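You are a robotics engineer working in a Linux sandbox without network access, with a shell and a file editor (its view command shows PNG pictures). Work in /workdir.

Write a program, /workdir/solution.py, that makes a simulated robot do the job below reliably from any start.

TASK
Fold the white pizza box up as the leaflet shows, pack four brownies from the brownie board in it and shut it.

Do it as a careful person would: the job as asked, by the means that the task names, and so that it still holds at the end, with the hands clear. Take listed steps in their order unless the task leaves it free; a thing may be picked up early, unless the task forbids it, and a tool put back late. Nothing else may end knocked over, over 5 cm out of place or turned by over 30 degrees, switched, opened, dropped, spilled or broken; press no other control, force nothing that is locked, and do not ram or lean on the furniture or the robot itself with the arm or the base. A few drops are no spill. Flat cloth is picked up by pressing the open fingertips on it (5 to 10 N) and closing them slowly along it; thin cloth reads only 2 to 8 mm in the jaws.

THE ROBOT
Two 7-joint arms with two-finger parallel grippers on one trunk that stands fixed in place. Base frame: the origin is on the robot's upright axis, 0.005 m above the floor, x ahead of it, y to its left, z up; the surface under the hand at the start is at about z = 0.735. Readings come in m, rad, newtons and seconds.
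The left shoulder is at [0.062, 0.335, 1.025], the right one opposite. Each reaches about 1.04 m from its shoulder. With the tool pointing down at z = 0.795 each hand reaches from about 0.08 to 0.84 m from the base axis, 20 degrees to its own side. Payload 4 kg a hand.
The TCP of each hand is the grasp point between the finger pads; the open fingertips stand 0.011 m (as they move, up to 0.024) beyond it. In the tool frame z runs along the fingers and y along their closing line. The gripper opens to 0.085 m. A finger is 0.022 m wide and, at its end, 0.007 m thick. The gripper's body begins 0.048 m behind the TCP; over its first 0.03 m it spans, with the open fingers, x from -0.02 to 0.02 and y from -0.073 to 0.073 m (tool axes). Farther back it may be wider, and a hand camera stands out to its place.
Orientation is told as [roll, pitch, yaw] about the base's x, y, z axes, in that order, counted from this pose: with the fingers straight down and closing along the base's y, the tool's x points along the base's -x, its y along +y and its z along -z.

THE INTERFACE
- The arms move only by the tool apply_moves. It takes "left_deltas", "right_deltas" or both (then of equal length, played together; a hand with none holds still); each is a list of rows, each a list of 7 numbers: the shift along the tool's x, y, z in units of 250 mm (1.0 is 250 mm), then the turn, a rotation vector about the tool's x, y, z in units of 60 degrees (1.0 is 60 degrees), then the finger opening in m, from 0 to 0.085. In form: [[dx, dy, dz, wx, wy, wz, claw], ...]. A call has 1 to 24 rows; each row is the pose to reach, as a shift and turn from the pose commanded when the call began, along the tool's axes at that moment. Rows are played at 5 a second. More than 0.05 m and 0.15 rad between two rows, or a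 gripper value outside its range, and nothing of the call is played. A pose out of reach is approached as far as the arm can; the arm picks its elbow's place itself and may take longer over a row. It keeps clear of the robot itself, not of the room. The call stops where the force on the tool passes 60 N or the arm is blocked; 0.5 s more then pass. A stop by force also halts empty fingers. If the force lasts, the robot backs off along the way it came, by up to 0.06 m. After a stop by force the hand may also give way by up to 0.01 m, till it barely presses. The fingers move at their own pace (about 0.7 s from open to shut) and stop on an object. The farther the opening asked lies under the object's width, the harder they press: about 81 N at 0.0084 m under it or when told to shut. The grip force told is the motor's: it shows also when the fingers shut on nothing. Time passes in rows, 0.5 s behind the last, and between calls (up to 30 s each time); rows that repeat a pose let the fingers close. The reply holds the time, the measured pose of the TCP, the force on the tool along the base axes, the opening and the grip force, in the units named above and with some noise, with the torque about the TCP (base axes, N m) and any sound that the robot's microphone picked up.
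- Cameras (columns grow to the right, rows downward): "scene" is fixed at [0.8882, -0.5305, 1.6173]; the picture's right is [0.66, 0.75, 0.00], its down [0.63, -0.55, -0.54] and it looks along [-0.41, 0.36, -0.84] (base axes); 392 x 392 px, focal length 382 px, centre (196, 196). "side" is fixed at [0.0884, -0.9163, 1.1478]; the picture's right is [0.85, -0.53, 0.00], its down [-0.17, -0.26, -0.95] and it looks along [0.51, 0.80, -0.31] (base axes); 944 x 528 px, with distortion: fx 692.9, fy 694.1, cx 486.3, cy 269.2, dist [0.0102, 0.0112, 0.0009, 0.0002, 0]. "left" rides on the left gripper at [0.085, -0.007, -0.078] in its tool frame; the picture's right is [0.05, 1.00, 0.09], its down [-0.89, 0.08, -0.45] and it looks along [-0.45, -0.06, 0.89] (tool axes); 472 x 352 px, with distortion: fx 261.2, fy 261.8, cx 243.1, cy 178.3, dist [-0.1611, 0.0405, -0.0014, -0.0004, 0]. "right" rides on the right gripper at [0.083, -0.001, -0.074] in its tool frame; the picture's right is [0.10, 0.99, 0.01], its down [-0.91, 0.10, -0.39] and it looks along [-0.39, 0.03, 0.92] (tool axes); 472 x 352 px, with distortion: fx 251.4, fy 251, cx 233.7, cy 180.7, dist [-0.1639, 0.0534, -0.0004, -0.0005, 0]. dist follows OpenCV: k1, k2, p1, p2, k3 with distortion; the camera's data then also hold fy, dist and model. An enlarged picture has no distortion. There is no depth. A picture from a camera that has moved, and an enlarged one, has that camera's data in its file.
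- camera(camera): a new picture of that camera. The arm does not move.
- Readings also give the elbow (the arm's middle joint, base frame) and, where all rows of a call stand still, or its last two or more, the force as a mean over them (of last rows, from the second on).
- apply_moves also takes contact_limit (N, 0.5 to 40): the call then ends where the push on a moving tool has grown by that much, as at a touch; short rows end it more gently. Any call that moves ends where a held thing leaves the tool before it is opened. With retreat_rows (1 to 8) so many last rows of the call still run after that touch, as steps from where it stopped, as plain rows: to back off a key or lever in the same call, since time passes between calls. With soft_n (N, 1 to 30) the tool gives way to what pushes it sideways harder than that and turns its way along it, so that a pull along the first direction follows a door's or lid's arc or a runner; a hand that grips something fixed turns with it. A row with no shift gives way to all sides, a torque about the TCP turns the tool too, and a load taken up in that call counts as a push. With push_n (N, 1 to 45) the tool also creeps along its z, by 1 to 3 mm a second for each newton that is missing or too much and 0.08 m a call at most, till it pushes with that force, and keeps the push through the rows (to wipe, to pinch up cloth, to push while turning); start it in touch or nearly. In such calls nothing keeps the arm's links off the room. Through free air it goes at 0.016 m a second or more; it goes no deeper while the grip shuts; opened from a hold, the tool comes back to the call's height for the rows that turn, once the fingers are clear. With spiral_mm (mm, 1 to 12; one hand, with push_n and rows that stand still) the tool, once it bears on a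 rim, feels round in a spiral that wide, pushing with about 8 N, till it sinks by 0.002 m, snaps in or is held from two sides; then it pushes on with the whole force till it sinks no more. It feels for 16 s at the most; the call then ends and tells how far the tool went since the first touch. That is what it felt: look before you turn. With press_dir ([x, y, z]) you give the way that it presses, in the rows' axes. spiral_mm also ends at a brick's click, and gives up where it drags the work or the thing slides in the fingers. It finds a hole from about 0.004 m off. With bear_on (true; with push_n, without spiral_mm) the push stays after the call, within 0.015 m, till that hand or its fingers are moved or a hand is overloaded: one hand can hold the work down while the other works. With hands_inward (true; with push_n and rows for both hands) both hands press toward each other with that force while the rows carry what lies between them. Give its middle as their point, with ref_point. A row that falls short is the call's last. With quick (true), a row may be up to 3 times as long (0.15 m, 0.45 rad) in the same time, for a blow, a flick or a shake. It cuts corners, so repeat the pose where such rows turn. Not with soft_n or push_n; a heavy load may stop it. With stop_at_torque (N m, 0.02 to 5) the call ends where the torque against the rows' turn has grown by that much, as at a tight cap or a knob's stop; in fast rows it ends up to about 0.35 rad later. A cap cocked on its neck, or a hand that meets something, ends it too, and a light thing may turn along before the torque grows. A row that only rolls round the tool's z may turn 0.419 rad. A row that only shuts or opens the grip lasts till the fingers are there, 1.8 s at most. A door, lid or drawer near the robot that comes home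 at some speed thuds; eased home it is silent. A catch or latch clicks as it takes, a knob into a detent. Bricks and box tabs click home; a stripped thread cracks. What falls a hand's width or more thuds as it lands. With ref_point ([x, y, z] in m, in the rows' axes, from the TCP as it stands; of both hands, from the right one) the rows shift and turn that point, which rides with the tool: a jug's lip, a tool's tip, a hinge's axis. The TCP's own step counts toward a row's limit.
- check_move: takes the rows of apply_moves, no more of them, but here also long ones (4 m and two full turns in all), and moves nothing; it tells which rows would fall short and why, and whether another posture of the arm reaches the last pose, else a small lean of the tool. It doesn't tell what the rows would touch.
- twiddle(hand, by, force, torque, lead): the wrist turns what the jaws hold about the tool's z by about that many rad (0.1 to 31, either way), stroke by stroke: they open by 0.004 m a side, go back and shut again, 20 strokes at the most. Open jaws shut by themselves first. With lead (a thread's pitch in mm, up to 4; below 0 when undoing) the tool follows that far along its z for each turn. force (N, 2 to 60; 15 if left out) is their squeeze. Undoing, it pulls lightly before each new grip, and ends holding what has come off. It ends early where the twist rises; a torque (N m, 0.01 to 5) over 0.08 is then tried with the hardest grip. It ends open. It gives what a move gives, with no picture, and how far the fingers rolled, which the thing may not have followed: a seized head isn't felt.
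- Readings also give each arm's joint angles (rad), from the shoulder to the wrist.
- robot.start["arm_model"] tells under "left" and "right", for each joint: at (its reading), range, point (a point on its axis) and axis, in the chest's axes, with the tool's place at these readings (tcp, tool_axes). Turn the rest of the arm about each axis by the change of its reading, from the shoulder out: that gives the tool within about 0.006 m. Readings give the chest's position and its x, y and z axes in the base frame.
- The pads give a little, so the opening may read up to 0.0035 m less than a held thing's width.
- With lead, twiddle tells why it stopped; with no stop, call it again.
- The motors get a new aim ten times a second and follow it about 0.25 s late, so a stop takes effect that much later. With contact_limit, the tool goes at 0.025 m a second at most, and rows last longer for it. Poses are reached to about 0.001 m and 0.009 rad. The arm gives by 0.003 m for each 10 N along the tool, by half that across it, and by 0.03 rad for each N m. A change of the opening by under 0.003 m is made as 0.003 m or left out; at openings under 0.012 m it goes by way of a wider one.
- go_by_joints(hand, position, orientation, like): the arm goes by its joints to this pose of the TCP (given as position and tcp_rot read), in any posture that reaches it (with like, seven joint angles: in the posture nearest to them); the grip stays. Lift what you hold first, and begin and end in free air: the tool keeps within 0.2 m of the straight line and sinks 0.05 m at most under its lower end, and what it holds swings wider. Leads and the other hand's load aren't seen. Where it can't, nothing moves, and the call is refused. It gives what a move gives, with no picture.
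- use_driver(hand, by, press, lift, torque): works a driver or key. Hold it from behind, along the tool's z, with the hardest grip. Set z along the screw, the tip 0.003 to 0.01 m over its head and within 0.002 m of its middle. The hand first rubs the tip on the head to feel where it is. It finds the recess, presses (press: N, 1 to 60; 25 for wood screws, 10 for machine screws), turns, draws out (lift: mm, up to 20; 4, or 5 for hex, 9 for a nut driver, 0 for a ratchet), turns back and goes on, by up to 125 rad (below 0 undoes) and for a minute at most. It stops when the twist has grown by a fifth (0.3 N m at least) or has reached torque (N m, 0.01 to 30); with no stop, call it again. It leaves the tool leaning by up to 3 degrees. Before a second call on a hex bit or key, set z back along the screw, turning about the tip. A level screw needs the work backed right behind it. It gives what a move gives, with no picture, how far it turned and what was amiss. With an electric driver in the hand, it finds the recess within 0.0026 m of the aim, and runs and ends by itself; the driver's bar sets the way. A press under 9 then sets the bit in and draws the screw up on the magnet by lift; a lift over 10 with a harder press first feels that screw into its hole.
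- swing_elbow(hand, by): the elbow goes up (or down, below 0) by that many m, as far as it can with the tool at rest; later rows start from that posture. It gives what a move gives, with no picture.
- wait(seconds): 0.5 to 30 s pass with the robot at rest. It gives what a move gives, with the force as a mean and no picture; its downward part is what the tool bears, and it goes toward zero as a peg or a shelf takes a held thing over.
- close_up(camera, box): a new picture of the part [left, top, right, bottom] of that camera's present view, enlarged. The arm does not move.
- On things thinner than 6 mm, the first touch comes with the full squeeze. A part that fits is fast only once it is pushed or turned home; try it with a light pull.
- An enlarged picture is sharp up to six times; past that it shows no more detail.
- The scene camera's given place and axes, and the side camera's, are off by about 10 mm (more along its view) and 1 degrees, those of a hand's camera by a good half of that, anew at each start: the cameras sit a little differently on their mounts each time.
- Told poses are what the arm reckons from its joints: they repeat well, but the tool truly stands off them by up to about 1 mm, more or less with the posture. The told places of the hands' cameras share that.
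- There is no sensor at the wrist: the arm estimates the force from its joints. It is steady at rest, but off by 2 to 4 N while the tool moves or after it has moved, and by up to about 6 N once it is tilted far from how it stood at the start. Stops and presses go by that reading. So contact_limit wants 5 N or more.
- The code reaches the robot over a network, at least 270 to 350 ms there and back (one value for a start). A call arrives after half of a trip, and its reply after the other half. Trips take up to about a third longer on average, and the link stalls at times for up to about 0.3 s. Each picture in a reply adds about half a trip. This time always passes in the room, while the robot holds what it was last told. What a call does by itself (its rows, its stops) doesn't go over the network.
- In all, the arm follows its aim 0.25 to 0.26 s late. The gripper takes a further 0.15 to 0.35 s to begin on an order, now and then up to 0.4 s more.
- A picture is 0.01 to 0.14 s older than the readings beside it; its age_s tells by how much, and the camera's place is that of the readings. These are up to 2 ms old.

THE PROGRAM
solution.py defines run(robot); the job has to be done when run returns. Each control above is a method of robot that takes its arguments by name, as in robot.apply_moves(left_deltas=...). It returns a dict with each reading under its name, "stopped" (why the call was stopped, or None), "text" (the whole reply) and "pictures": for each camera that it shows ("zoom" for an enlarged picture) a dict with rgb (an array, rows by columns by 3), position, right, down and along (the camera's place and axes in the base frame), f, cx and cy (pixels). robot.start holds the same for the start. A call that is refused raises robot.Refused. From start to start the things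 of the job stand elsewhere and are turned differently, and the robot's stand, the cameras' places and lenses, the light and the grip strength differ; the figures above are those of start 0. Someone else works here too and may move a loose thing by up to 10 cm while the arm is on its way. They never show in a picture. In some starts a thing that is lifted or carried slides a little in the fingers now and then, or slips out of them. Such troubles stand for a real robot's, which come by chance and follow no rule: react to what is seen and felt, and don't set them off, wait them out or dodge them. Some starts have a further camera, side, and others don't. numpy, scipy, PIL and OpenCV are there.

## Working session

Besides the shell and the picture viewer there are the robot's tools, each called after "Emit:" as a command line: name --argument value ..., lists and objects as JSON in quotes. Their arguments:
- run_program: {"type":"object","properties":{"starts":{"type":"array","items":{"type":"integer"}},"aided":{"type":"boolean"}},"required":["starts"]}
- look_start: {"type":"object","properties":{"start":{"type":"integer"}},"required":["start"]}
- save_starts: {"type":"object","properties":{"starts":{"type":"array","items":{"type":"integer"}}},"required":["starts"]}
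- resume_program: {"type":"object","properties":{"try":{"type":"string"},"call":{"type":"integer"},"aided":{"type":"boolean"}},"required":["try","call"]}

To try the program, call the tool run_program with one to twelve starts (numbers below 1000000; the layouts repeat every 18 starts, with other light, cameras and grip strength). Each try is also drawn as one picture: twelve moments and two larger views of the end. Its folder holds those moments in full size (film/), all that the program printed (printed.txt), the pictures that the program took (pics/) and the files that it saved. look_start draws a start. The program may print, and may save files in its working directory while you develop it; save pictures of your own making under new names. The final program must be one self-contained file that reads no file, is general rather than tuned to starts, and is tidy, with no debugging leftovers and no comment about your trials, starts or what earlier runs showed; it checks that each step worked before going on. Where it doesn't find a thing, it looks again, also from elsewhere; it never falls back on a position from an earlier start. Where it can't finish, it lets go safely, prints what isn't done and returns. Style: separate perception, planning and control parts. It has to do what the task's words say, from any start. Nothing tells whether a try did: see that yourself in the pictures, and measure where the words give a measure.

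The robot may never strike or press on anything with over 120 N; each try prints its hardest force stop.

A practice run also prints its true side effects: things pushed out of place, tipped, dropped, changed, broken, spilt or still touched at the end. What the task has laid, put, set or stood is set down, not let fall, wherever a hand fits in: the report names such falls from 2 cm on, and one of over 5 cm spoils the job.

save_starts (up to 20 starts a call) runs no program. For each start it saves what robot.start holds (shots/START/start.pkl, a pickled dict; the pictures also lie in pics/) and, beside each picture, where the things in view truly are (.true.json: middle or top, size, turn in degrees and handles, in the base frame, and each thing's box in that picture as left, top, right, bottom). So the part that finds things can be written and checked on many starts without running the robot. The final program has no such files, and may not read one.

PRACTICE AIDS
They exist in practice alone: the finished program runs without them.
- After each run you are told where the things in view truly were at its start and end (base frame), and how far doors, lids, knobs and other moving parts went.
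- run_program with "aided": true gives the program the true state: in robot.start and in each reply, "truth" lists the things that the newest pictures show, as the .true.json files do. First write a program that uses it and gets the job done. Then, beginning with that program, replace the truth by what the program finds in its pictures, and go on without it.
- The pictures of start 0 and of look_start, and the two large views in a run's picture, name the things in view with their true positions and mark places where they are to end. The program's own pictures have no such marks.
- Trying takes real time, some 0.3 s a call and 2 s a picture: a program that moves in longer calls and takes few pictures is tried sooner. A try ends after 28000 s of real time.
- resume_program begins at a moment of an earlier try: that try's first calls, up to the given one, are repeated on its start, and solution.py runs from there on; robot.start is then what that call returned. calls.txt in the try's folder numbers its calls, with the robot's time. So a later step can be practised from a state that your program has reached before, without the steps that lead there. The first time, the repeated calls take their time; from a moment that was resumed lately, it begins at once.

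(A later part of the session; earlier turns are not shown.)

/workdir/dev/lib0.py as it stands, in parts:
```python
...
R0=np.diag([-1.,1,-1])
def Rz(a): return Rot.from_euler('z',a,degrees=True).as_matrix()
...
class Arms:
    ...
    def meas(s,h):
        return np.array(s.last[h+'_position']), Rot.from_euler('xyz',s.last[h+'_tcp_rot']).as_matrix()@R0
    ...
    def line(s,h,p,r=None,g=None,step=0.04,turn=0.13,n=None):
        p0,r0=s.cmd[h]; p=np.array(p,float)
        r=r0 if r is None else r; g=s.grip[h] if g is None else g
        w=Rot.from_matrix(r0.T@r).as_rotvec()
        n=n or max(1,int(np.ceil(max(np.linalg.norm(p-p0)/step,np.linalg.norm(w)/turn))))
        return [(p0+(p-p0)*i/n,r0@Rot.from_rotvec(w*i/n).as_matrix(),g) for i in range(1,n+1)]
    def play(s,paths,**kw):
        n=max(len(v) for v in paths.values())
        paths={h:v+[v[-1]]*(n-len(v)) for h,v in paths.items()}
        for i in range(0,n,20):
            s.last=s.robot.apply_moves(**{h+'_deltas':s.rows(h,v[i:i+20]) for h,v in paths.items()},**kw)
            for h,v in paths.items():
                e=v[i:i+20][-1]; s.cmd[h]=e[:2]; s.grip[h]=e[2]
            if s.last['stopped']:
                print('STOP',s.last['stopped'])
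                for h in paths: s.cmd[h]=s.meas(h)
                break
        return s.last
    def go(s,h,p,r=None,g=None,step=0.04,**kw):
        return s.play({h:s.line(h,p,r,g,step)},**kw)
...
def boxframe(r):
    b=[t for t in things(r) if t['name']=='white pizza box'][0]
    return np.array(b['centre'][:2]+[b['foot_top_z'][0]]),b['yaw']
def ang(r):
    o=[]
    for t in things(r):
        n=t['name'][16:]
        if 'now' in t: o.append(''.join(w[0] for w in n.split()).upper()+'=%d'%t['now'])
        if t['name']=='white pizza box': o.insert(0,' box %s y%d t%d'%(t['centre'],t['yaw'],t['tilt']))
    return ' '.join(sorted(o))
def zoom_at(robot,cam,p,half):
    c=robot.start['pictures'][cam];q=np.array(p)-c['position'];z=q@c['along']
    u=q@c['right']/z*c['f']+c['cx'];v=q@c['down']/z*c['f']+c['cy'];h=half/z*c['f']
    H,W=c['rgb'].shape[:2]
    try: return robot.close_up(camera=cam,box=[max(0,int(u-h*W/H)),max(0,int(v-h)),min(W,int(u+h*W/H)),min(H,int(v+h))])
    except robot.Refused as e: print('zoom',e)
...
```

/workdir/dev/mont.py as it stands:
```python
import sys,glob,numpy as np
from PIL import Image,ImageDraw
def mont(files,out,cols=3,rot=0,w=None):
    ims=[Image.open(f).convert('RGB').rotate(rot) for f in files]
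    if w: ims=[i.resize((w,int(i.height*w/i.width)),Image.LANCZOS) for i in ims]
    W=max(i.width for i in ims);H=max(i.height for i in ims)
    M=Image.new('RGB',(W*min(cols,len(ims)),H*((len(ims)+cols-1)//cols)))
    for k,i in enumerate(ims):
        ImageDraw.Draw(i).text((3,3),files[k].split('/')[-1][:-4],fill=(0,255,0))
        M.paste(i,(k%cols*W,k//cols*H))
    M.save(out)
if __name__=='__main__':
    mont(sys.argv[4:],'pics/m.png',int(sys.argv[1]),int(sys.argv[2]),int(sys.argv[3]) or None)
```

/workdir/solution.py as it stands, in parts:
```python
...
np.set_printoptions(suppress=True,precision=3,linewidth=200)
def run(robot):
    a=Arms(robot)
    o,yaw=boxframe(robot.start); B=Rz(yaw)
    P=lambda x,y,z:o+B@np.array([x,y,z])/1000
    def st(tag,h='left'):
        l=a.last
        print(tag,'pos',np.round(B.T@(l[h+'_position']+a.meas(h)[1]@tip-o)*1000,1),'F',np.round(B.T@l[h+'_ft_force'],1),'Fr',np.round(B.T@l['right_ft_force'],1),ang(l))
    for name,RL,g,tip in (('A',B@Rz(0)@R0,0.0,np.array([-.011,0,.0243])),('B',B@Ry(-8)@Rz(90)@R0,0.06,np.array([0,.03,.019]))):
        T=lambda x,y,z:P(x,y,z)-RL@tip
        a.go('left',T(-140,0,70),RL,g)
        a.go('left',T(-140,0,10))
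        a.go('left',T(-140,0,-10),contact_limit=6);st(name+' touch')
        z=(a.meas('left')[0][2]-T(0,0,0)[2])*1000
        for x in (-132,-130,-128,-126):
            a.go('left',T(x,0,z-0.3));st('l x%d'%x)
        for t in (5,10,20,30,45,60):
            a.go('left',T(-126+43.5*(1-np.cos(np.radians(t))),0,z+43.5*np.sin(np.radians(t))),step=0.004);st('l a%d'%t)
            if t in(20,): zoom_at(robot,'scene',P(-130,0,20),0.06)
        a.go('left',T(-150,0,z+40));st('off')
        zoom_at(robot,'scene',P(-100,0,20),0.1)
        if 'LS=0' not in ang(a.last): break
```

Emit:
resume_program --try "004_start2" --call 4 --aided true

```text
start 2: the program crashed; ended at 23 s after 10 calls; force stops 0; side effects: treat box is still touched; picture: runs/005_start2/film.png
truly, at the start (base frame, m): white pizza box middle [0.477, 0.198, 0.736], turned -92.0 degrees; brownie middle [0.445, -0.04, 0.761], turned -142.0 degrees; white pizza box inside top [0.479, 0.198, 0.737], turned -92.0 degrees; brownie middle [0.418, -0.147, 0.761], turned 60.0 degrees; brownie middle [0.503, -0.207, 0.761], turned -26.0 degrees; brownie middle [0.539, -0.077, 0.761], turned -102.0 degrees; brownie board middle [0.472, -0.126, 0.741], turned 67.0 degrees; white pizza box back wall middle [0.575, 0.194, 0.736], turned to -0.0 degrees (shut 90.0, open 0.0); white pizza box right side middle [0.473, 0.09, 0.736], turned to 0.0 degrees (shut 90.0, open 0.0); white pizza box right back ear middle [0.57, 0.086, 0.736], turned to 0.0 degrees (shut 90.0, open 0.0); box leaflet middle [0.759, -0.16, 0.867], turned -87.0 degrees; white pizza box front wall middle [0.379, 0.202, 0.736], turned to -0.0 degrees (shut 90.0, open 0.0); white pizza box left side middle [0.481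, 0.306, 0.736], turned to 0.0 degrees (shut 90.0, open 0.0); white pizza box left back ear middle [0.579, 0.302, 0.736], turned to 0.0 degrees (shut 90.0, open 0.0); white pizza box lid middle [0.668, 0.191, 0.736], turned to 0.0 degrees (shut 90.0, open 0.0); white pizza box right front ear middle [0.372, 0.094, 0.736], turned to -0.0 degrees (shut 90.0, open 0.0)
truly, at the end (base frame, m): white pizza box middle [0.478, 0.199, 0.736], turned -92.0 degrees; brownie middle [0.445, -0.04, 0.761], turned -142.0 degrees; white pizza box inside top [0.479, 0.199, 0.737], turned -92.0 degrees; brownie middle [0.418, -0.147, 0.761], turned 60.0 degrees; brownie middle [0.503, -0.207, 0.761], turned -26.0 degrees; brownie middle [0.539, -0.077, 0.761], turned -102.0 degrees; white pizza box right side middle [0.473, 0.091, 0.736], turned to 0.0 degrees (shut 90.0, open 0.0); white pizza box front wall middle [0.379, 0.203, 0.736], turned to 0.0 degrees (shut 90.0, open 0.0); white pizza box back wall middle [0.576, 0.195, 0.736], turned to 0.0 degrees (shut 90.0, open 0.0); white pizza box right back ear middle [0.571, 0.087, 0.736], turned to 0.0 degrees (shut 90.0, open 0.0); white pizza box right front ear middle [0.373, 0.095, 0.736], turned to 0.0 degrees (shut 90.0, open 0.0); white pizza box wall top middle [0.354, 0.204, 0.736], turned to -0.0 degrees (shut 90.0, open 0.0); white pizza box left side middle [0.482, 0.307, 0.736], turned to 0.0 degrees (shut 90.0, open 0.0); white pizza box inner wall middle [0.33, 0.205, 0.736], turned to -0.0 degrees (shut 90.0, open 0.0); white pizza box left back ear middle [0.579, 0.303, 0.736], turned to 0.0 degrees (shut 90.0, open 0.0); white pizza box left front ear middle [0.381, 0.311, 0.736], turned to 0.0 degrees (shut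 90.0, open 0.0)
truly, parts that move: white pizza box back wall turns from 90 (shut) to 0 (open) degrees: -0 at the start, -0 to -0 on the way, 0 at the end; white pizza box right side turns from 90 (shut) to 0 (open) degrees: 0 at the start, 0 to 0 on the way, 0 at the end; white pizza box right back ear turns from 90 (shut) to 0 (open) degrees: 0 at the start, 0 to 0 on the way, 0 at the end; white pizza box front wall turns from 90 (shut) to 0 (open) degrees: -0 at the start, -0 to -0 on the way, 0 at the end; white pizza box left side turns from 90 (shut) to 0 (open) degrees: 0 at the start, 0 to 0 on the way, 0 at the end; white pizza box left back ear turns from 90 (shut) to 0 (open) degrees: 0 at the start, 0 to 0 on the way, 0 at the end; white pizza box lid turns from 90 (shut) to 0 (open) degrees: 0 at the start, 0 to 0 on the way, 0 at the end; white pizza box right front ear turns from 90 (shut) to 0 (open) degrees: -0 at the start, -0 to -0 on the way, 0 at the end
A touch pos [-141.3    2.5   45.4] F [-2.8  0.2 -0.3] Fr [ 3.3 -4.1 15.1]  box [0.477, 0.199, 0.736] y-92 t0 BW=0 FW=0 IW=0 LBE=0 LFE=0 LS=0 RBE=0 RFE=0 RS=0 WT=0
l x-132 pos [-134.6    6.7  100.1] F [-0.6 -0.2  0. ] Fr [ 3.1 -4.  15. ]  box [0.477, 0.199, 0.736] y-92 t0 BW=0 FW=0 IW=0 LBE=0 LFE=0 LS=0 RBE=0 RFE=0 RS=0 WT=0
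l x-130 pos [-132.5    8.2  100.7] F [-1.   0.5  0. ] Fr [ 3.2 -4.  15.1]  box [0.477, 0.199, 0.736] y-92 t0 BW=0 FW=0 IW=0 LBE=0 LFE=0 LS=0 RBE=0 RFE=0 RS=0 WT=0
l x-128 pos [-130.4    8.6   99.8] F [-0.7 -0.   1. ] Fr [ 3.  -3.9 14.9]  box [0.477, 0.199, 0.736] y-92 t0 BW=0 FW=0 IW=0 LBE=0 LFE=0 LS=0 RBE=0 RFE=0 RS=0 WT=0
l x-126 pos [-129.     9.4  100.3] F [-0.1  0.9  1.3] Fr [ 2.8 -3.8 14.6]  box [0.477, 0.199, 0.736] y-92 t0 BW=0 FW=0 IW=0 LBE=0 LFE=0 LS=0 RBE=0 RFE=0 RS=0 WT=0
l a5 pos [-129.2   10.   104.2] F [-0.5  0.1 -0.2] Fr [ 2.9 -3.8 14.9]  box [0.477, 0.199, 0.736] y-92 t0 BW=0 FW=0 IW=0 LBE=0 LFE=0 LS=0 RBE=0 RFE=0 RS=0 WT=0
l a10 pos [-128.1   10.6  108.2] F [-0.9  0.7 -0.3] Fr [ 2.8 -3.7 14.7]  box [0.477, 0.199, 0.736] y-92 t0 BW=0 FW=0 IW=0 LBE=0 LFE=0 LS=0 RBE=0 RFE=0 RS=0 WT=0
l a20 pos [-126.5   10.7  115.5] F [-0.7 -1.2 -0.2] Fr [ 2.6 -3.6 14.5]  box [0.478, 0.199, 0.736] y-92 t0 BW=0 FW=0 IW=0 LBE=0 LFE=0 LS=0 RBE=0 RFE=0 RS=0 WT=0
Traceback (most recent call last):
  File "solution.py", line 78, in run
    if t in(20,): zoom_at(robot,'scene',P(-130,0,20),0.06)
                  ~~~~~~~^^^^^^^^^^^^^^^^^^^^^^^^^^^^^^^^^
  File "solution.py", line 55, in zoom_at
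    c=robot.start['pictures'][cam];q=np.array(p)-c['position'];z=q@c['along']
      ~~~~~~~~~~~~~~~~~~~~~~~^^^^^
KeyError: 'scene'
```

```bash
cd /workdir; R=$(ls -d runs/* | tail -1); head -14 $R/printed.txt; python3 dev/mont.py 2 0 500 $R/pics/*zoom.png
```

```text
A touch pos [-141.3    2.5   45.4] F [-2.8  0.2 -0.3] Fr [ 3.3 -4.1 15.1]  box [0.477, 0.199, 0.736] y-92 t0 BW=0 FW=0 IW=0 LBE=0 LFE=0 LS=0 RBE=0 RFE=0 RS=0 WT=0
l x-132 pos [-134.6    6.7  100.1] F [-0.6 -0.2  0. ] Fr [ 3.1 -4.  15. ]  box [0.477, 0.199, 0.736] y-92 t0 BW=0 FW=0 IW=0 LBE=0 LFE=0 LS=0 RBE=0 RFE=0 RS=0 WT=0
l x-130 pos [-132.5    8.2  100.7] F [-1.   0.5  0. ] Fr [ 3.2 -4.  15.1]  box [0.477, 0.199, 0.736] y-92 t0 BW=0 FW=0 IW=0 LBE=0 LFE=0 LS=0 RBE=0 RFE=0 RS=0 WT=0
l x-128 pos [-130.4    8.6   99.8] F [-0.7 -0.   1. ] Fr [ 3.  -3.9 14.9]  box [0.477, 0.199, 0.736] y-92 t0 BW=0 FW=0 IW=0 LBE=0 LFE=0 LS=0 RBE=0 RFE=0 RS=0 WT=0
l x-126 pos [-129.     9.4  100.3] F [-0.1  0.9  1.3] Fr [ 2.8 -3.8 14.6]  box [0.477, 0.199, 0.736] y-92 t0 BW=0 FW=0 IW=0 LBE=0 LFE=0 LS=0 RBE=0 RFE=0 RS=0 WT=0
l a5 pos [-129.2   10.   104.2] F [-0.5  0.1 -0.2] Fr [ 2.9 -3.8 14.9]  box [0.477, 0.199, 0.736] y-92 t0 BW=0 FW=0 IW=0 LBE=0 LFE=0 LS=0 RBE=0 RFE=0 RS=0 WT=0
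l a10 pos [-128.1   10.6  108.2] F [-0.9  0.7 -0.3] Fr [ 2.8 -3.7 14.7]  box [0.477, 0.199, 0.736] y-92 t0 BW=0 FW=0 IW=0 LBE=0 LFE=0 LS=0 RBE=0 RFE=0 RS=0 WT=0
l a20 pos [-126.5   10.7  115.5] F [-0.7 -1.2 -0.2] Fr [ 2.6 -3.6 14.5]  box [0.478, 0.199, 0.736] y-92 t0 BW=0 FW=0 IW=0 LBE=0 LFE=0 LS=0 RBE=0 RFE=0 RS=0 WT=0
Traceback (most recent call last):
  File "solution.py", line 78, in runTraceback (most recent call last):
  File "/workdir/dev/mont.py", line 13, in <module>
    mont(sys.argv[4:],'pics/m.png',int(sys.argv[1]),int(sys.argv[2]),int(sys.argv[3]) or None)
    ~~~~^^^^^^^^^^^^^^^^^^^^^^^^^^^^^^^^^^^^^^^^^^^^^^^^^^^^^^^^^^^^^^^^^^^^^^^^^^^^^^^^^^^^^^
  File "/workdir/dev/mont.py", line 4, in mont
    ims=[Image.open(f).convert('RGB').rotate(rot) for f in files]
         ~~~~~~~~~~^^^
FileNotFoundError: [Errno 2] No such file or directory: 'runs/005_start2/pics/*zoom.png'
```

View /workdir/pics/m.png

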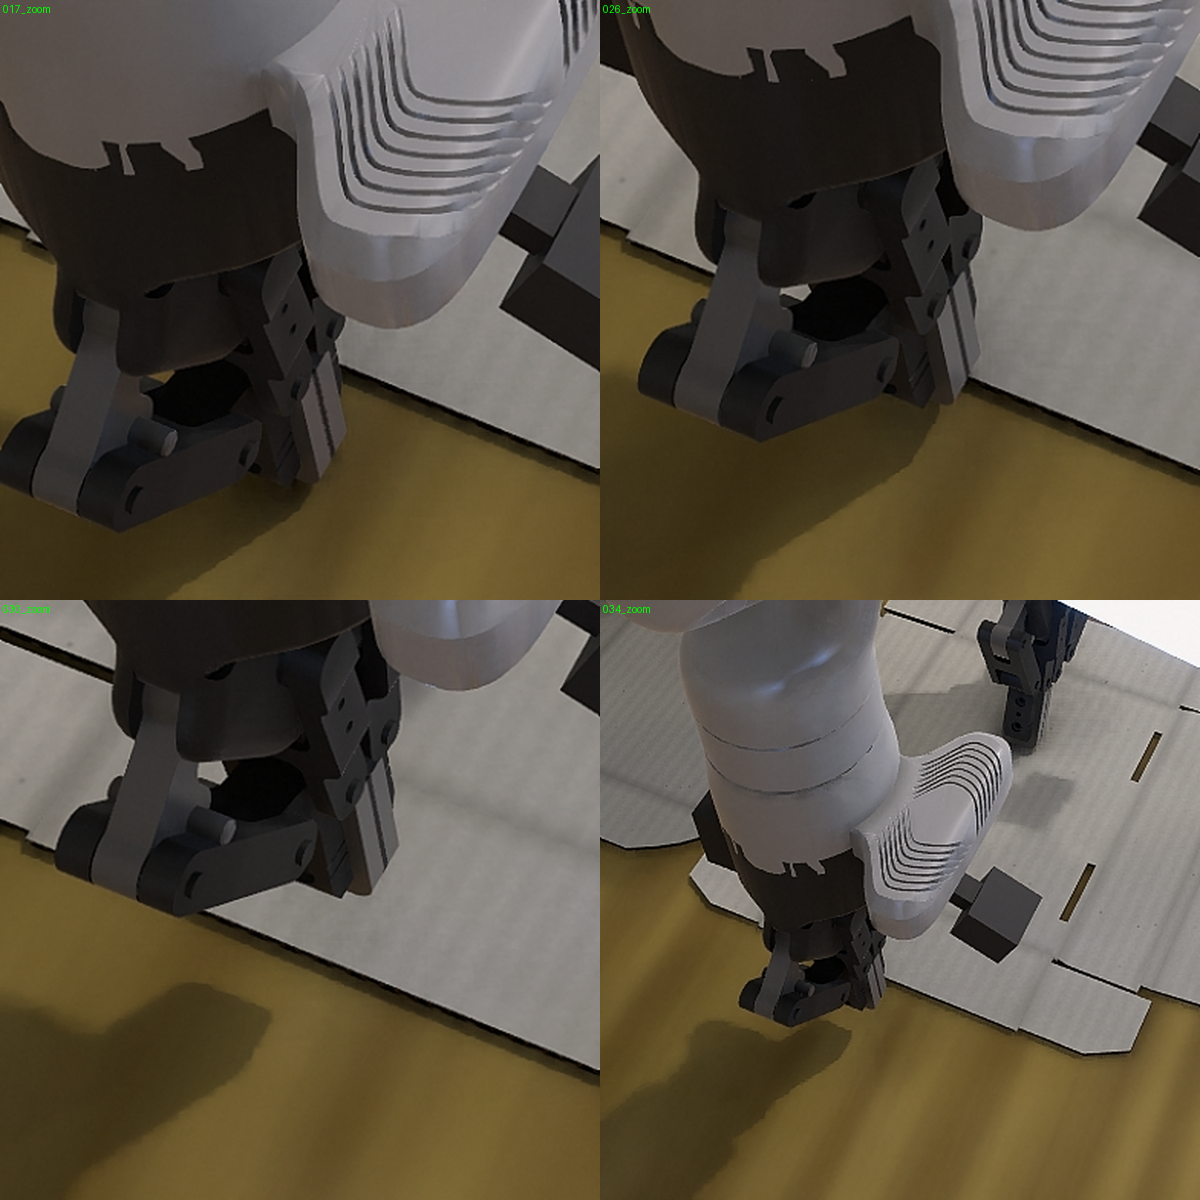

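```bash
cd /workdir; python3 - <<'E'
s=open('dev/lib0.py').read()
s=s.replace("    c=robot.start['pictures'][cam];","    if cam not in CAMS: CAMS[cam]=robot.start['pictures'].get(cam) or robot.camera(camera=cam)['pictures'][cam]\n    c=CAMS[cam];")
s=s.replace("def zoom_at","CAMS={}\ndef zoom_at")
s=s.replace("""                print('STOP',s.last['stopped'])
                for h in paths: s.cmd[h]=s.meas(h)
""","""                if 'as much as was asked' not in s.last['stopped']: print('STOP',s.last['stopped'])
                for h,v in paths.items():
                    m=s.meas(h)[0]; pts=[old[h]]+v[i:i+20]; best=None
                    for A,Bq in zip(pts,pts[1:]):
                        d=Bq[0]-A[0]; t=np.clip((m-A[0])@d/max(d@d,1e-12),0,1); e=np.linalg.norm(A[0]+t*d-m)
                        if best is None or e<best[0]: best=(e,A[0]+t*d,A[1]@Rot.from_rotvec(t*Rot.from_matrix(A[1].T@Bq[1]).as_rotvec()).as_matrix())
                    s.cmd[h]=best[1:]
""")
s=s.replace("            s.last=s.robot.apply","            old=dict(s.cmd)\n            s.last=s.robot.apply")
s=s.replace("            if s.last['stopped']:","            tail=s.last['text'].split('chest axes')[1].split('\\n',1)[1:]\n            if tail and not s.last['stopped']: print('NOTE',tail)\n            if s.last['stopped']:")
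open('dev/lib0.py','w').write(s)
t=open('solution.py').read(); t=t[t.index('def run('):].replace("B@Rz(0)@R0,0.0,np.array([-.011","B@Rz(180)@R0,0.0,np.array([.011")
open('solution.py','w').write(s+t)
E
cat > dev/last.sh <<'E'
#!/bin/bash
# usage: last.sh cols width
cd /workdir; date; R=$(ls -d runs/* | tail -1); echo $R; rm -f pics/m.png
n=$(wc -c < $R/printed.txt); if [ $n -gt 2500 ]; then head -c $((n-2450)) $R/printed.txt; fi
python3 dev/mont.py ${1:-3} 0 ${2:-450} $R/pics/*zoom.png 2>/dev/null
E
chmod +x dev/last.sh
```

```text
(no output)
```

Emit:
resume_program --try "004_start2" --call 4 --aided true

```text
start 2: the program ran to its end; ended at 51 s after 33 calls; force stops 0; side effects: treat box is still touched; picture: runs/006_start2/film.png
truly, at the start (base frame, m): white pizza box middle [0.477, 0.198, 0.736], turned -92.0 degrees; brownie middle [0.445, -0.04, 0.761], turned -142.0 degrees; white pizza box inside top [0.479, 0.198, 0.737], turned -92.0 degrees; brownie middle [0.418, -0.147, 0.761], turned 60.0 degrees; brownie middle [0.503, -0.207, 0.761], turned -26.0 degrees; brownie middle [0.539, -0.077, 0.761], turned -102.0 degrees; brownie board middle [0.472, -0.126, 0.741], turned 67.0 degrees; white pizza box back wall middle [0.575, 0.194, 0.736], turned to -0.0 degrees (shut 90.0, open 0.0); white pizza box right side middle [0.473, 0.09, 0.736], turned to 0.0 degrees (shut 90.0, open 0.0); white pizza box right back ear middle [0.57, 0.086, 0.736], turned to 0.0 degrees (shut 90.0, open 0.0); box leaflet middle [0.759, -0.16, 0.867], turned -87.0 degrees; white pizza box front wall middle [0.379, 0.202, 0.736], turned to -0.0 degrees (shut 90.0, open 0.0); white pizza box left side middle [0.481, 0.306, 0.736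], turned to 0.0 degrees (shut 90.0, open 0.0); white pizza box left back ear middle [0.579, 0.302, 0.736], turned to 0.0 degrees (shut 90.0, open 0.0); white pizza box lid middle [0.668, 0.191, 0.736], turned to 0.0 degrees (shut 90.0, open 0.0); white pizza box right front ear middle [0.372, 0.094, 0.736], turned to -0.0 degrees (shut 90.0, open 0.0)
truly, at the end (base frame, m): white pizza box middle [0.478, 0.199, 0.736], turned -92.0 degrees; brownie middle [0.445, -0.04, 0.761], turned -142.0 degrees; white pizza box inside top [0.48, 0.199, 0.737], turned -92.0 degrees; brownie middle [0.418, -0.147, 0.761], turned 60.0 degrees; brownie middle [0.503, -0.207, 0.761], turned -26.0 degrees; brownie middle [0.539, -0.077, 0.761], turned -102.0 degrees; white pizza box left side middle [0.482, 0.307, 0.736], turned to 0.0 degrees (shut 90.0, open 0.0); white pizza box right side middle [0.474, 0.091, 0.736], turned to 0.0 degrees (shut 90.0, open 0.0); white pizza box front wall middle [0.38, 0.203, 0.736], turned to 0.0 degrees (shut 90.0, open 0.0); white pizza box back wall middle [0.576, 0.196, 0.736], turned to 0.0 degrees (shut 90.0, open 0.0); white pizza box left back ear middle [0.579, 0.304, 0.736], turned to 0.0 degrees (shut 90.0, open 0.0); white pizza box left front ear middle [0.381, 0.311, 0.736], turned to 0.0 degrees (shut 90.0, open 0.0); white pizza box right back ear middle [0.571, 0.088, 0.736], turned to 0.0 degrees (shut 90.0, open 0.0); white pizza box right front ear middle [0.374, 0.095, 0.736], turned to 0.0 degrees (shut 90.0, open 0.0); white pizza box wall top middle [0.355, 0.204, 0.736], turned to -0.0 degrees (shut 90.0, open 0.0); white pizza box inner wall middle [0.33, 0.205, 0.736], turned to -0.0 degrees (shut 90.0, open 0.0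)
truly, parts that move: white pizza box back wall turns from 90 (shut) to 0 (open) degrees: -0 at the start, -0 to -0 on the way, 0 at the end; white pizza box right side turns from 90 (shut) to 0 (open) degrees: 0 at the start, 0 to 0 on the way, 0 at the end; white pizza box right back ear turns from 90 (shut) to 0 (open) degrees: 0 at the start, 0 to 0 on the way, 0 at the end; white pizza box front wall turns from 90 (shut) to 0 (open) degrees: -0 at the start, -0 to -0 on the way, 0 at the end; white pizza box left side turns from 90 (shut) to 0 (open) degrees: 0 at the start, 0 to 8.6 on the way, 0 at the end; white pizza box left back ear turns from 90 (shut) to 0 (open) degrees: 0 at the start, 0 to 0 on the way, 0 at the end; white pizza box lid turns from 90 (shut) to 0 (open) degrees: 0 at the start, 0 to 0 on the way, 0 at the end; white pizza box right front ear turns from 90 (shut) to 0 (open) degrees: -0 at the start, -0 to -0 on the way, 0 at the end
78, 0.199, 0.736] y-92 t0 BW=0 FW=0 IW=0 LBE=0 LFE=0 LS=0 RBE=0 RFE=0 RS=0 WT=0
l a45 pos [-112.6   -0.4   31. ] F [ 0.3  0.1 -0.2] Fr [ 2.7 -3.6 14.8]  box [0.478, 0.199, 0.736] y-92 t0 BW=0 FW=0 IW=0 LBE=0 LFE=0 LS=0 RBE=0 RFE=0 RS=0 WT=0
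l a60 pos [-104.     0.7   38.1] F [-0.7 -0.   0.6] Fr [ 2.9 -3.2 15.1]  box [0.478, 0.199, 0.736] y-92 t0 BW=0 FW=0 IW=0 LBE=0 LFE=0 LS=0 RBE=0 RFE=0 RS=0 WT=0
off pos [-149.8    0.1   39.6] F [-1.1  0.1  2.5] Fr [ 3.3 -3.2 15.3]  box [0.478, 0.199, 0.736] y-92 t0 BW=0 FW=0 IW=0 LBE=0 LFE=0 LS=0 RBE=0 RFE=0 RS=0 WT=0
B touch pos [-139.9   -0.1    1. ] F [-0.9  0.8  1.8] Fr [ 2.6 -3.  14.8]  box [0.478, 0.199, 0.736] y-92 t0 BW=0 FW=0 IW=0 LBE=0 LFE=0 LS=0 RBE=0 RFE=0 RS=0 WT=0
l x-132 pos [-132.2    0.8    0.8] F [-1.4  1.7  0.8] Fr [ 2.6 -2.9 14.8]  box [0.478, 0.199, 0.736] y-92 t0 BW=0 FW=0 IW=0 LBE=0 LFE=0 LS=0 RBE=0 RFE=0 RS=0 WT=0
l x-130 pos [-130.8   -0.     0.7] F [-2.6  0.8  2.6] Fr [ 2.6 -2.9 14.8]  box [0.478, 0.199, 0.736] y-92 t0 BW=0 FW=0 IW=0 LBE=0 LFE=0 LS=0 RBE=0 RFE=0 RS=0 WT=0
l x-128 pos [-128.7    0.1    0.8] F [-3.1  0.5  1.5] Fr [ 2.5 -2.9 14.7]  box [0.478, 0.199, 0.736] y-92 t0 BW=0 FW=0 IW=0 LBE=0 LFE=0 LS=0 RBE=0 RFE=0 RS=0 WT=0
l x-126 pos [-128.5    0.1    0.8] F [-5.1  0.5  1.8] Fr [ 2.6 -2.9 14.8]  box [0.478, 0.199, 0.736] y-92 t0 BW=0 FW=0 IW=0 LBE=0 LFE=0 LS=0 RBE=0 RFE=0 RS=0 WT=0
l a5 pos [-128.6    0.1    3.6] F [-5.8  0.9 -1.7] Fr [ 2.7 -3.  15. ]  box [0.478, 0.199, 0.736] y-92 t0 BW=0 FW=0 IW=0 LBE=0 LFE=0 LS=4 RBE=0 RFE=0 RS=0 WT=0
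l a10 pos [-128.2    0.3    6.8] F [-5.8  0.4 -2.3] Fr [ 2.7 -3.  14.9]  box [0.478, 0.199, 0.736] y-92 t0 BW=0 FW=0 IW=0 LBE=0 LFE=0 LS=8 RBE=0 RFE=0 RS=0 WT=0
l a20 pos [-123.1   -0.4   15.5] F [-0.8  0.5  1.8] Fr [ 2.5 -2.8 14.8]  box [0.478, 0.199, 0.736] y-92 t0 BW=0 FW=0 IW=0 LBE=0 LFE=0 LS=0 RBE=0 RFE=0 RS=0 WT=0
l a30 pos [-120.1    0.6   23.1] F [-1.1  0.9  0.1] Fr [ 2.3 -2.8 14.7]  box [0.478, 0.199, 0.736] y-92 t0 BW=0 FW=0 IW=0 LBE=0 LFE=0 LS=0 RBE=0 RFE=0 RS=0 WT=0
l a45 pos [-112.8    0.2   31.1] F [-1.6  0.   1.1] Fr [ 2.2 -2.6 14.5]  box [0.478, 0.199, 0.736] y-92 t0 BW=0 FW=0 IW=0 LBE=0 LFE=0 LS=0 RBE=0 RFE=0 RS=0 WT=0
l a60 pos [-104.     0.2   38.5] F [-2.2 -0.9  0.1] Fr [ 2.4 -2.8 14.9]  box [0.478, 0.199, 0.736] y-92 t0 BW=0 FW=0 IW=0 LBE=0 LFE=0 LS=0 RBE=0 RFE=0 RS=0 WT=0
off pos [-149.6   -0.3   41.1] F [-1.4  2.5 -1.5] Fr [ 2.7 -2.7 15.1]  box [0.478, 0.199, 0.736] y-92 t0 BW=0 FW=0 IW=0 LBE=0 LFE=0 LS=0 RBE=0 RFE=0 RS=0 WT=0
```

```bash
/workdir/dev/last.sh 2 500
```

```text
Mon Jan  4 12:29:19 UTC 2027
runs/006_start2
A touch pos [-140.    0.    0.] F [-2.6  0.  -1.2] Fr [ 3.2 -4.  15. ]  box [0.477, 0.199, 0.736] y-92 t0 BW=0 FW=0 IW=0 LBE=0 LFE=0 LS=0 RBE=0 RFE=0 RS=0 WT=0
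l x-132 pos [-132.    -0.2   -0.1] F [-0.7  3.1  0.8] Fr [ 3.  -3.9 14.7]  box [0.477, 0.199, 0.736] y-92 t0 BW=0 FW=0 IW=0 LBE=0 LFE=0 LS=0 RBE=0 RFE=0 RS=0 WT=0
l x-130 pos [-131.     0.2   -0. ] F [-2.2  2.3  1.4] Fr [ 3.1 -3.9 15. ]  box [0.477, 0.199, 0.736] y-92 t0 BW=0 FW=0 IW=0 LBE=0 LFE=0 LS=0 RBE=0 RFE=0 RS=0 WT=0
l x-128 pos [-129.     0.1   -0. ] F [-2.8  2.5  1.2] Fr [ 3.  -3.9 14.9]  box [0.477, 0.199, 0.736] y-92 t0 BW=0 FW=0 IW=0 LBE=0 LFE=0 LS=0 RBE=0 RFE=0 RS=0 WT=0
l x-126 pos [-129.     0.1   -0.1] F [-6.   2.7  1.2] Fr [ 3.  -3.8 14.9]  box [0.477, 0.199, 0.736] y-92 t0 BW=0 FW=0 IW=0 LBE=0 LFE=0 LS=0 RBE=0 RFE=0 RS=0 WT=0
l a5 pos [-129.1    0.     2.4] F [-6.2  2.4 -2.6] Fr [ 3.2 -3.9 15. ]  box [0.477, 0.199, 0.736] y-92 t0 BW=0 FW=0 IW=0 LBE=0 LFE=0 LS=3 RBE=0 RFE=0 RS=0 WT=0
l a10 pos [-124.7   -0.3    6.4] F [-1.2  0.5  1.3] Fr [ 3.2 -3.9 15.1]  box [0.477, 0.199, 0.736] y-92 t0 BW=0 FW=0 IW=0 LBE=0 LFE=0 LS=0 RBE=0 RFE=0 RS=0 WT=0
l a20 pos [-122.9   -0.2   14.3] F [-0.4  0.2  0.7] Fr [ 2.8 -3.7 14.8]  box [0.478, 0.199, 0.736] y-92 t0 BW=0 FW=0 IW=0 LBE=0 LFE=0 LS=0 RBE=0 RFE=0 RS=0 WT=0
l a30 pos [-120.2    0.6   22.2] F [-0.1  0.4  1.2] Fr [ 2.6 -3.5 14.6]  box [0.478, 0.199, 0.736] y-92 t0 BW=0 FW=0 IW=0 LBE=0 LFE
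```

View /workdir/pics/m.png

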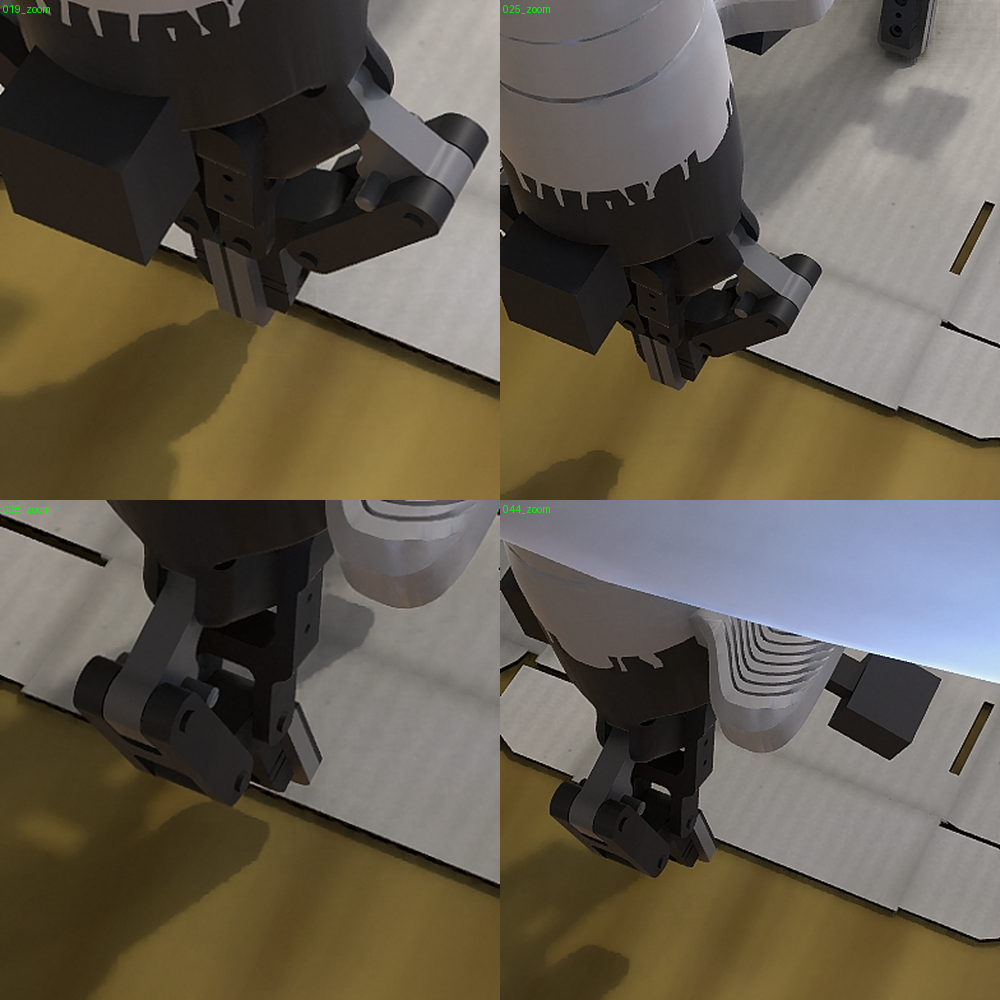

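```bash
cd /workdir; python3 - <<'E'
s=open('dev/lib0.py').read()
s=s.replace("if 'now' in t: o","if 'now' in t and t['now']: o")
open('dev/lib0.py','w').write(s)
E
cat dev/lib0.py > solution.py; cat >> solution.py <<'E'
def run(robot):
    a=Arms(robot)
    o,yaw=boxframe(robot.start); B=Rz(yaw)
    P=lambda x,y,z:o+B@np.array([x,y,z])/1000
    def st(tag,h='left'):
        l=a.last
        print(tag,np.round(B.T@(l[h+'_position']+a.meas(h)[1]@tip-o)*1000,1),'F',np.round(B.T@l[h+'_ft_force'],1),'Fr',np.round(B.T@l['right_ft_force'],1),ang(l))
    a.play({'right':a.line('right',a.cmd['right'][0],n=8)},push_n=30,press_dir=list(a.cmd['right'][1].T@[0,0,-1]),bear_on=True)
    for name,RL,g,tip in (('A',B@Rz(180)@R0,0.0,np.array([.011,0,.0243])),):
        T=lambda x,y,z:P(x,y,z)-RL@tip
        a.go('left',T(-140,0,70),RL,g)
        a.go('left',T(-140,0,10))
        a.go('left',T(-140,0,-10),contact_limit=6);st(name+' touch')
        z=(a.meas('left')[0][2]-T(0,0,0)[2])*1000
        for x in (-130,-126,-124,-122):
            a.go('left',T(x,0,z-0.3));st('x%d'%x)
        for t in (5,10,20,30,45,60):
            a.go('left',T(-86.5-35.5*np.cos(np.radians(t+3)),0,z+35.5*np.sin(np.radians(t+3))),step=0.004);st('a%d'%t)
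            if t in(20,): zoom_at(robot,'scene',P(-130,0,20),0.06)
        a.go('left',T(-150,0,z+30));st('off')
        a.last=robot.wait(seconds=5);st('wait')
        zoom_at(robot,'scene',P(-100,0,20),0.1)
        for t in (75,90,105,120,135):
            a.go('left',T(-135,0,z+20))
            a.go('left',T(-86.5-1.5/np.sin(np.radians(t))-18.5/np.tan(np.radians(t))*(1 if t>90 else 2.2),0,z+20),step=0.008);st('a%d'%t)
            a.go('left',T(-135,0,z+20));st('off')
        a.last=robot.wait(seconds=20);st('wait')
        zoom_at(robot,'scene',P(-100,0,20),0.1)
E
```

```text
(no output)
```

Emit:
resume_program --try "004_start2" --call 4 --aided true

```text
start 2: the program ran to its end; ended at 84 s after 36 calls; force stops 0; side effects: treat box is still touched; picture: runs/007_start2/film.png
truly, at the start (base frame, m): white pizza box middle [0.477, 0.198, 0.736], turned -92.0 degrees; brownie middle [0.445, -0.04, 0.761], turned -142.0 degrees; white pizza box inside top [0.479, 0.198, 0.737], turned -92.0 degrees; brownie middle [0.418, -0.147, 0.761], turned 60.0 degrees; brownie middle [0.503, -0.207, 0.761], turned -26.0 degrees; brownie middle [0.539, -0.077, 0.761], turned -102.0 degrees; brownie board middle [0.472, -0.126, 0.741], turned 67.0 degrees; white pizza box back wall middle [0.575, 0.194, 0.736], turned to -0.0 degrees (shut 90.0, open 0.0); white pizza box right side middle [0.473, 0.09, 0.736], turned to 0.0 degrees (shut 90.0, open 0.0); white pizza box right back ear middle [0.57, 0.086, 0.736], turned to 0.0 degrees (shut 90.0, open 0.0); box leaflet middle [0.759, -0.16, 0.867], turned -87.0 degrees; white pizza box front wall middle [0.379, 0.202, 0.736], turned to -0.0 degrees (shut 90.0, open 0.0); white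 pizza box left side middle [0.481, 0.306, 0.736], turned to 0.0 degrees (shut 90.0, open 0.0); white pizza box left back ear middle [0.579, 0.302, 0.736], turned to 0.0 degrees (shut 90.0, open 0.0); white pizza box lid middle [0.668, 0.191, 0.736], turned to 0.0 degrees (shut 90.0, open 0.0); white pizza box right front ear middle [0.372, 0.094, 0.736], turned to -0.0 degrees (shut 90.0, open 0.0)
truly, at the end (base frame, m): white pizza box middle [0.48, 0.202, 0.736], turned -92.0 degrees; brownie middle [0.445, -0.04, 0.761], turned -142.0 degrees; white pizza box inside top [0.481, 0.202, 0.737], turned -92.0 degrees; brownie middle [0.418, -0.147, 0.761], turned 60.0 degrees; brownie middle [0.503, -0.207, 0.761], turned -26.0 degrees; brownie middle [0.539, -0.077, 0.761], turned -102.0 degrees; white pizza box left side middle [0.483, 0.31, 0.736], turned to 0.1 degrees (shut 90.0, open 0.0); white pizza box right side middle [0.476, 0.094, 0.736], turned to 0.0 degrees (shut 90.0, open 0.0); white pizza box front wall middle [0.381, 0.205, 0.736], turned to 0.0 degrees (shut 90.0, open 0.0); white pizza box back wall middle [0.578, 0.199, 0.736], turned to 0.0 degrees (shut 90.0, open 0.0); white pizza box left front ear middle [0.382, 0.313, 0.736], turned to 0.0 degrees (shut 90.0, open 0.0); white pizza box left back ear middle [0.58, 0.307, 0.736], turned to 0.0 degrees (shut 90.0, open 0.0); white pizza box right back ear middle [0.574, 0.091, 0.736], turned to 0.0 degrees (shut 90.0, open 0.0); white pizza box right front ear middle [0.376, 0.097, 0.736], turned to -0.0 degrees (shut 90.0, open 0.0); white pizza box wall top middle [0.356, 0.206, 0.736], turned to -0.0 degrees (shut 90.0, open 0.0); white pizza box inner wall middle [0.332, 0.206, 0.736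], turned to -0.0 degrees (shut 90.0, open 0.0)
truly, parts that move: white pizza box back wall turns from 90 (shut) to 0 (open) degrees: -0 at the start, -0 to -0 on the way, 0 at the end; white pizza box right side turns from 90 (shut) to 0 (open) degrees: 0 at the start, 0 to 0 on the way, 0 at the end; white pizza box right back ear turns from 90 (shut) to 0 (open) degrees: 0 at the start, 0 to 0 on the way, 0 at the end; white pizza box front wall turns from 90 (shut) to 0 (open) degrees: -0 at the start, -0 to -0 on the way, 0 at the end; white pizza box left side turns from 90 (shut) to 0 (open) degrees: 0 at the start, 0 to 9 on the way, 0.1 at the end; white pizza box left back ear turns from 90 (shut) to 0 (open) degrees: 0 at the start, 0 to 0 on the way, 0 at the end; white pizza box lid turns from 90 (shut) to 0 (open) degrees: 0 at the start, 0 to 0 on the way, 0 at the end; white pizza box right front ear turns from 90 (shut) to 0 (open) degrees: -0 at the start, -0 to -0 on the way, -0 at the end
A touch [-139.8   -0.5   -0. ] F [-1.   1.3  2.6] Fr [ 8.5 -7.1 30.1]  box [0.478, 0.199, 0.736] y-92 t0
x-130 [-130.    -0.4    0.1] F [-2.   2.5  3.3] Fr [ 8.2 -7.  29.9]  box [0.478, 0.199, 0.736] y-92 t0
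x-126 [-129.9   -0.5    0.1] F [-8.2  2.4  3.4] Fr [ 8.4 -6.9 30.1]  box [0.478, 0.2, 0.736] y-92 t0
x-124 [-130.    -0.4    0.1] F [-9.9  2.   3.2] Fr [ 8.3 -6.9 30. ]  box [0.478, 0.2, 0.736] y-92 t0
x-122 [-130.    -0.3    0.1] F [-13.5   2.3   3.2] Fr [ 8.4 -6.9 30.1]  box [0.478, 0.2, 0.736] y-92 t0
a5 [-129.7   -0.2    3.4] F [-13.3   1.8  -0.8] Fr [ 8.4 -7.  30.2]  box [0.478, 0.2, 0.736] y-92 t0 LS=4
a10 [-129.     0.     6.8] F [-15.4   2.2  -1. ] Fr [ 8.4 -6.9 30.2]  box [0.478, 0.199, 0.736] y-92 t0 LS=9
a20 [-119.5   -0.    13.7] F [-0.8  1.1 -0.5] Fr [ 8.1 -6.7 29.9]  box [0.478, 0.2, 0.736] y-92 t0 LS=0
a30 [-116.8    0.8   18.7] F [-1.  2.  0.] Fr [ 7.7 -6.5 29.7]  box [0.478, 0.2, 0.736] y-92 t0 LS=0
a45 [-110.5    1.    25.5] F [-0.5  2.   1. ] Fr [ 7.6 -6.3 29.7]  box [0.478, 0.2, 0.736] y-92 t0 LS=0
a60 [-103.2    0.2   30.9] F [-0.1  0.4  0.5] Fr [ 7.4 -6.2 29.5]  box [0.478, 0.2, 0.736] y-92 t0 LS=0
off [-150.3   -0.2   29.2] F [-0.   1.3  1.2] Fr [ 7.6 -6.2 29.8]  box [0.478, 0.2, 0.736] y-92 t0 LS=0
wait [-150.6    0.3   29.6] F [0.1 1.1 1.3] Fr [ 6.7 -5.9 29.1]  box [0.479, 0.2, 0.736] y-92 t0 LS=0
a75 [-99.6   0.5  18.7] F [-1.  -0.5 -0.6] Fr [ 6.3 -5.6 28.8]  box [0.479, 0.2, 0.736] y-92 t0 LS=0
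off [-135.7    0.4   19. ] F [-0.7  0.1 -0.4] Fr [ 6.7 -5.7 29.5]  box [0.479, 0.2, 0.736] y-92 t0 LS=0
a90 [-88.4   0.1  19.4] F [-1.7 -0.3  2.1] Fr [ 6.2 -5.5 28.9]  box [0.479, 0.201, 0.736] y-92 t0 LS=0
off [-135.3   -0.    19. ] F [-0.1 -0.7  0.2] Fr [ 6.8 -5.5 29.7]  box [0.479, 0.201, 0.736] y-92 t0 LS=0
a105 [-83.6   0.6  19.4] F [-1.3  0.8  0.4] Fr [ 5.7 -5.1 28.6]  box [0.479, 0.201, 0.736] y-92 t0 LS=0
off [-135.4    0.5   19.2] F [-0.2  0.8 -0.2] Fr [ 6.  -5.1 28.9]  box [0.479, 0.201, 0.736] y-92 t0 LS=0
a120 [-77.8   0.4  19.5] F [-1.5 -1.  -0.5] Fr [ 5.5 -5.  28.6]  box [0.479, 0.201, 0.736] y-92 t0 LS=0
off [-135.5   -0.1   19.2] F [-0.9  0.2  1.1] Fr [ 5.7 -4.9 28.8]  box [0.479, 0.201, 0.736] y-92 t0 LS=0
a135 [-70.9   0.2  18.9] F [-0.8  2.1  2. ] Fr [ 4.8 -4.5 27.9]  box [0.479, 0.201, 0.736] y-92 t0 LS=0
off [-135.6   -0.1   19.2] F [-0.7  1.3 -0.5] Fr [ 5.7 -4.6 28.9]  box [0.479, 0.201, 0.736] y-92 t0 LS=0
wait [-135.7    0.1   19.5] F [-1.7  1.6 -0.4] Fr [ 4.3 -4.6 29.2]  box [0.48, 0.202, 0.736] y-92 t0 LS=0
```

```bash
/workdir/dev/last.sh 3 400
```

```text
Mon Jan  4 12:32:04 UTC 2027
runs/007_start2
```

View /workdir/pics/m.png

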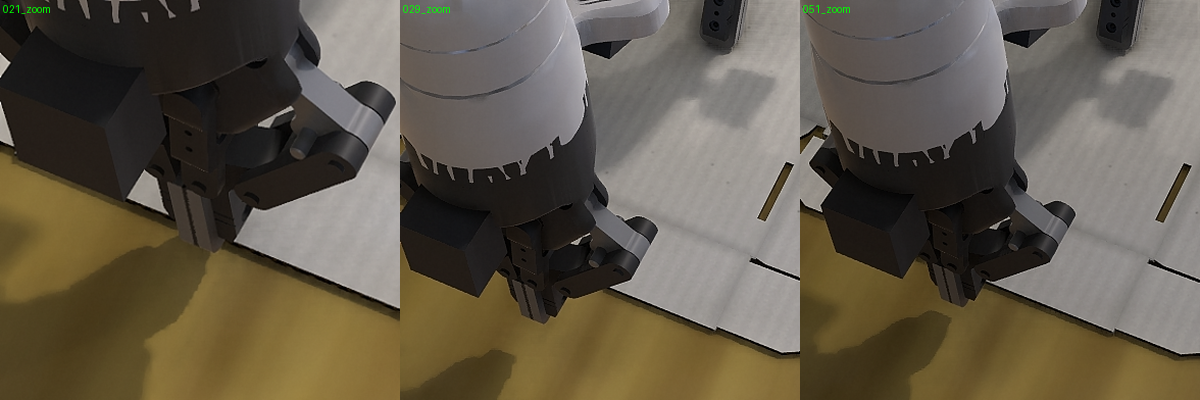

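```bash
cd /workdir; cat runs/007*/calls.txt | head -14; cat dev/lib0.py > solution.py; cat >> solution.py <<'E'
def run(robot):
    a=Arms(robot)
    o,yaw=boxframe(robot.start); B=Rz(yaw)
    P=lambda x,y,z:o+B@np.array([x,y,z])/1000
    def st(tag,h='left'):
        l=a.last
        print(tag,np.round(B.T@(l[h+'_position']+a.meas(h)[1]@tip-o)*1000,1),l[h+'_tcp_rot'],'F',np.round(B.T@l[h+'_ft_force'],1),ang(l))
    a.play({'right':a.line('right',a.cmd['right'][0],n=8)},push_n=30,press_dir=list(a.cmd['right'][1].T@[0,0,-1]),bear_on=True)
    for name,RL,g,tip in (('A',B@Rz(180)@R0,0.0,np.array([.011,0,.0243])),):
        T=lambda x,y,z:P(x,y,z)-RL@tip
        a.go('left',T(-140,0,70),RL,g)
        a.go('left',T(-140,0,10))
        a.go('left',T(-140,0,-10),contact_limit=6);st(name+' touch')
        z=(a.meas('left')[0][2]-T(0,0,0)[2])*1000
        a.go('left',T(-122,0,z-0.3));st('x')
        zoom_at(robot,'side',P(-130,0,10),0.04)
        for t in (8,12,14,16,18,20):
            a.go('left',T(-86.5-35.5*np.cos(np.radians(t+3)),0,z+35.5*np.sin(np.radians(t+3))),step=0.004);st('a%d'%t)
            if t in(8,14,18): robot.close_up(camera='left',box=[180,220,300,310])
        for name,pts in (('fast',[(-122,0),(-121,7),(-116,14),(-108,20)]),('low',[(-122,0),(-122,4),(-120,7),(-116,9),(-112,11),(-108,13)])):
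            if 'LS' in ang(a.last): break
            a.go('left',T(-140,0,z+15));a.go('left',T(-140,0,z-.3));a.go('left',T(-124,0,z-.3))
            a.play({'left':[(T(x,0,z+h),RL,g) for x,h in pts]});st(name)
        robot.close_up(camera='left',box=[120,150,360,330])
E
```

```text
1 2.1 s apply_moves
2 5.3 s apply_moves
3 8.0 s apply_moves
4 9.8 s apply_moves
5 12.2 s apply_moves
6 15.7 s apply_moves
7 17.1 s apply_moves
8 18.7 s apply_moves
9 19.8 s apply_moves
10 20.8 s apply_moves
11 21.8 s apply_moves
12 22.8 s apply_moves
13 24.1 s apply_moves
14 25.1 s apply_moves
```

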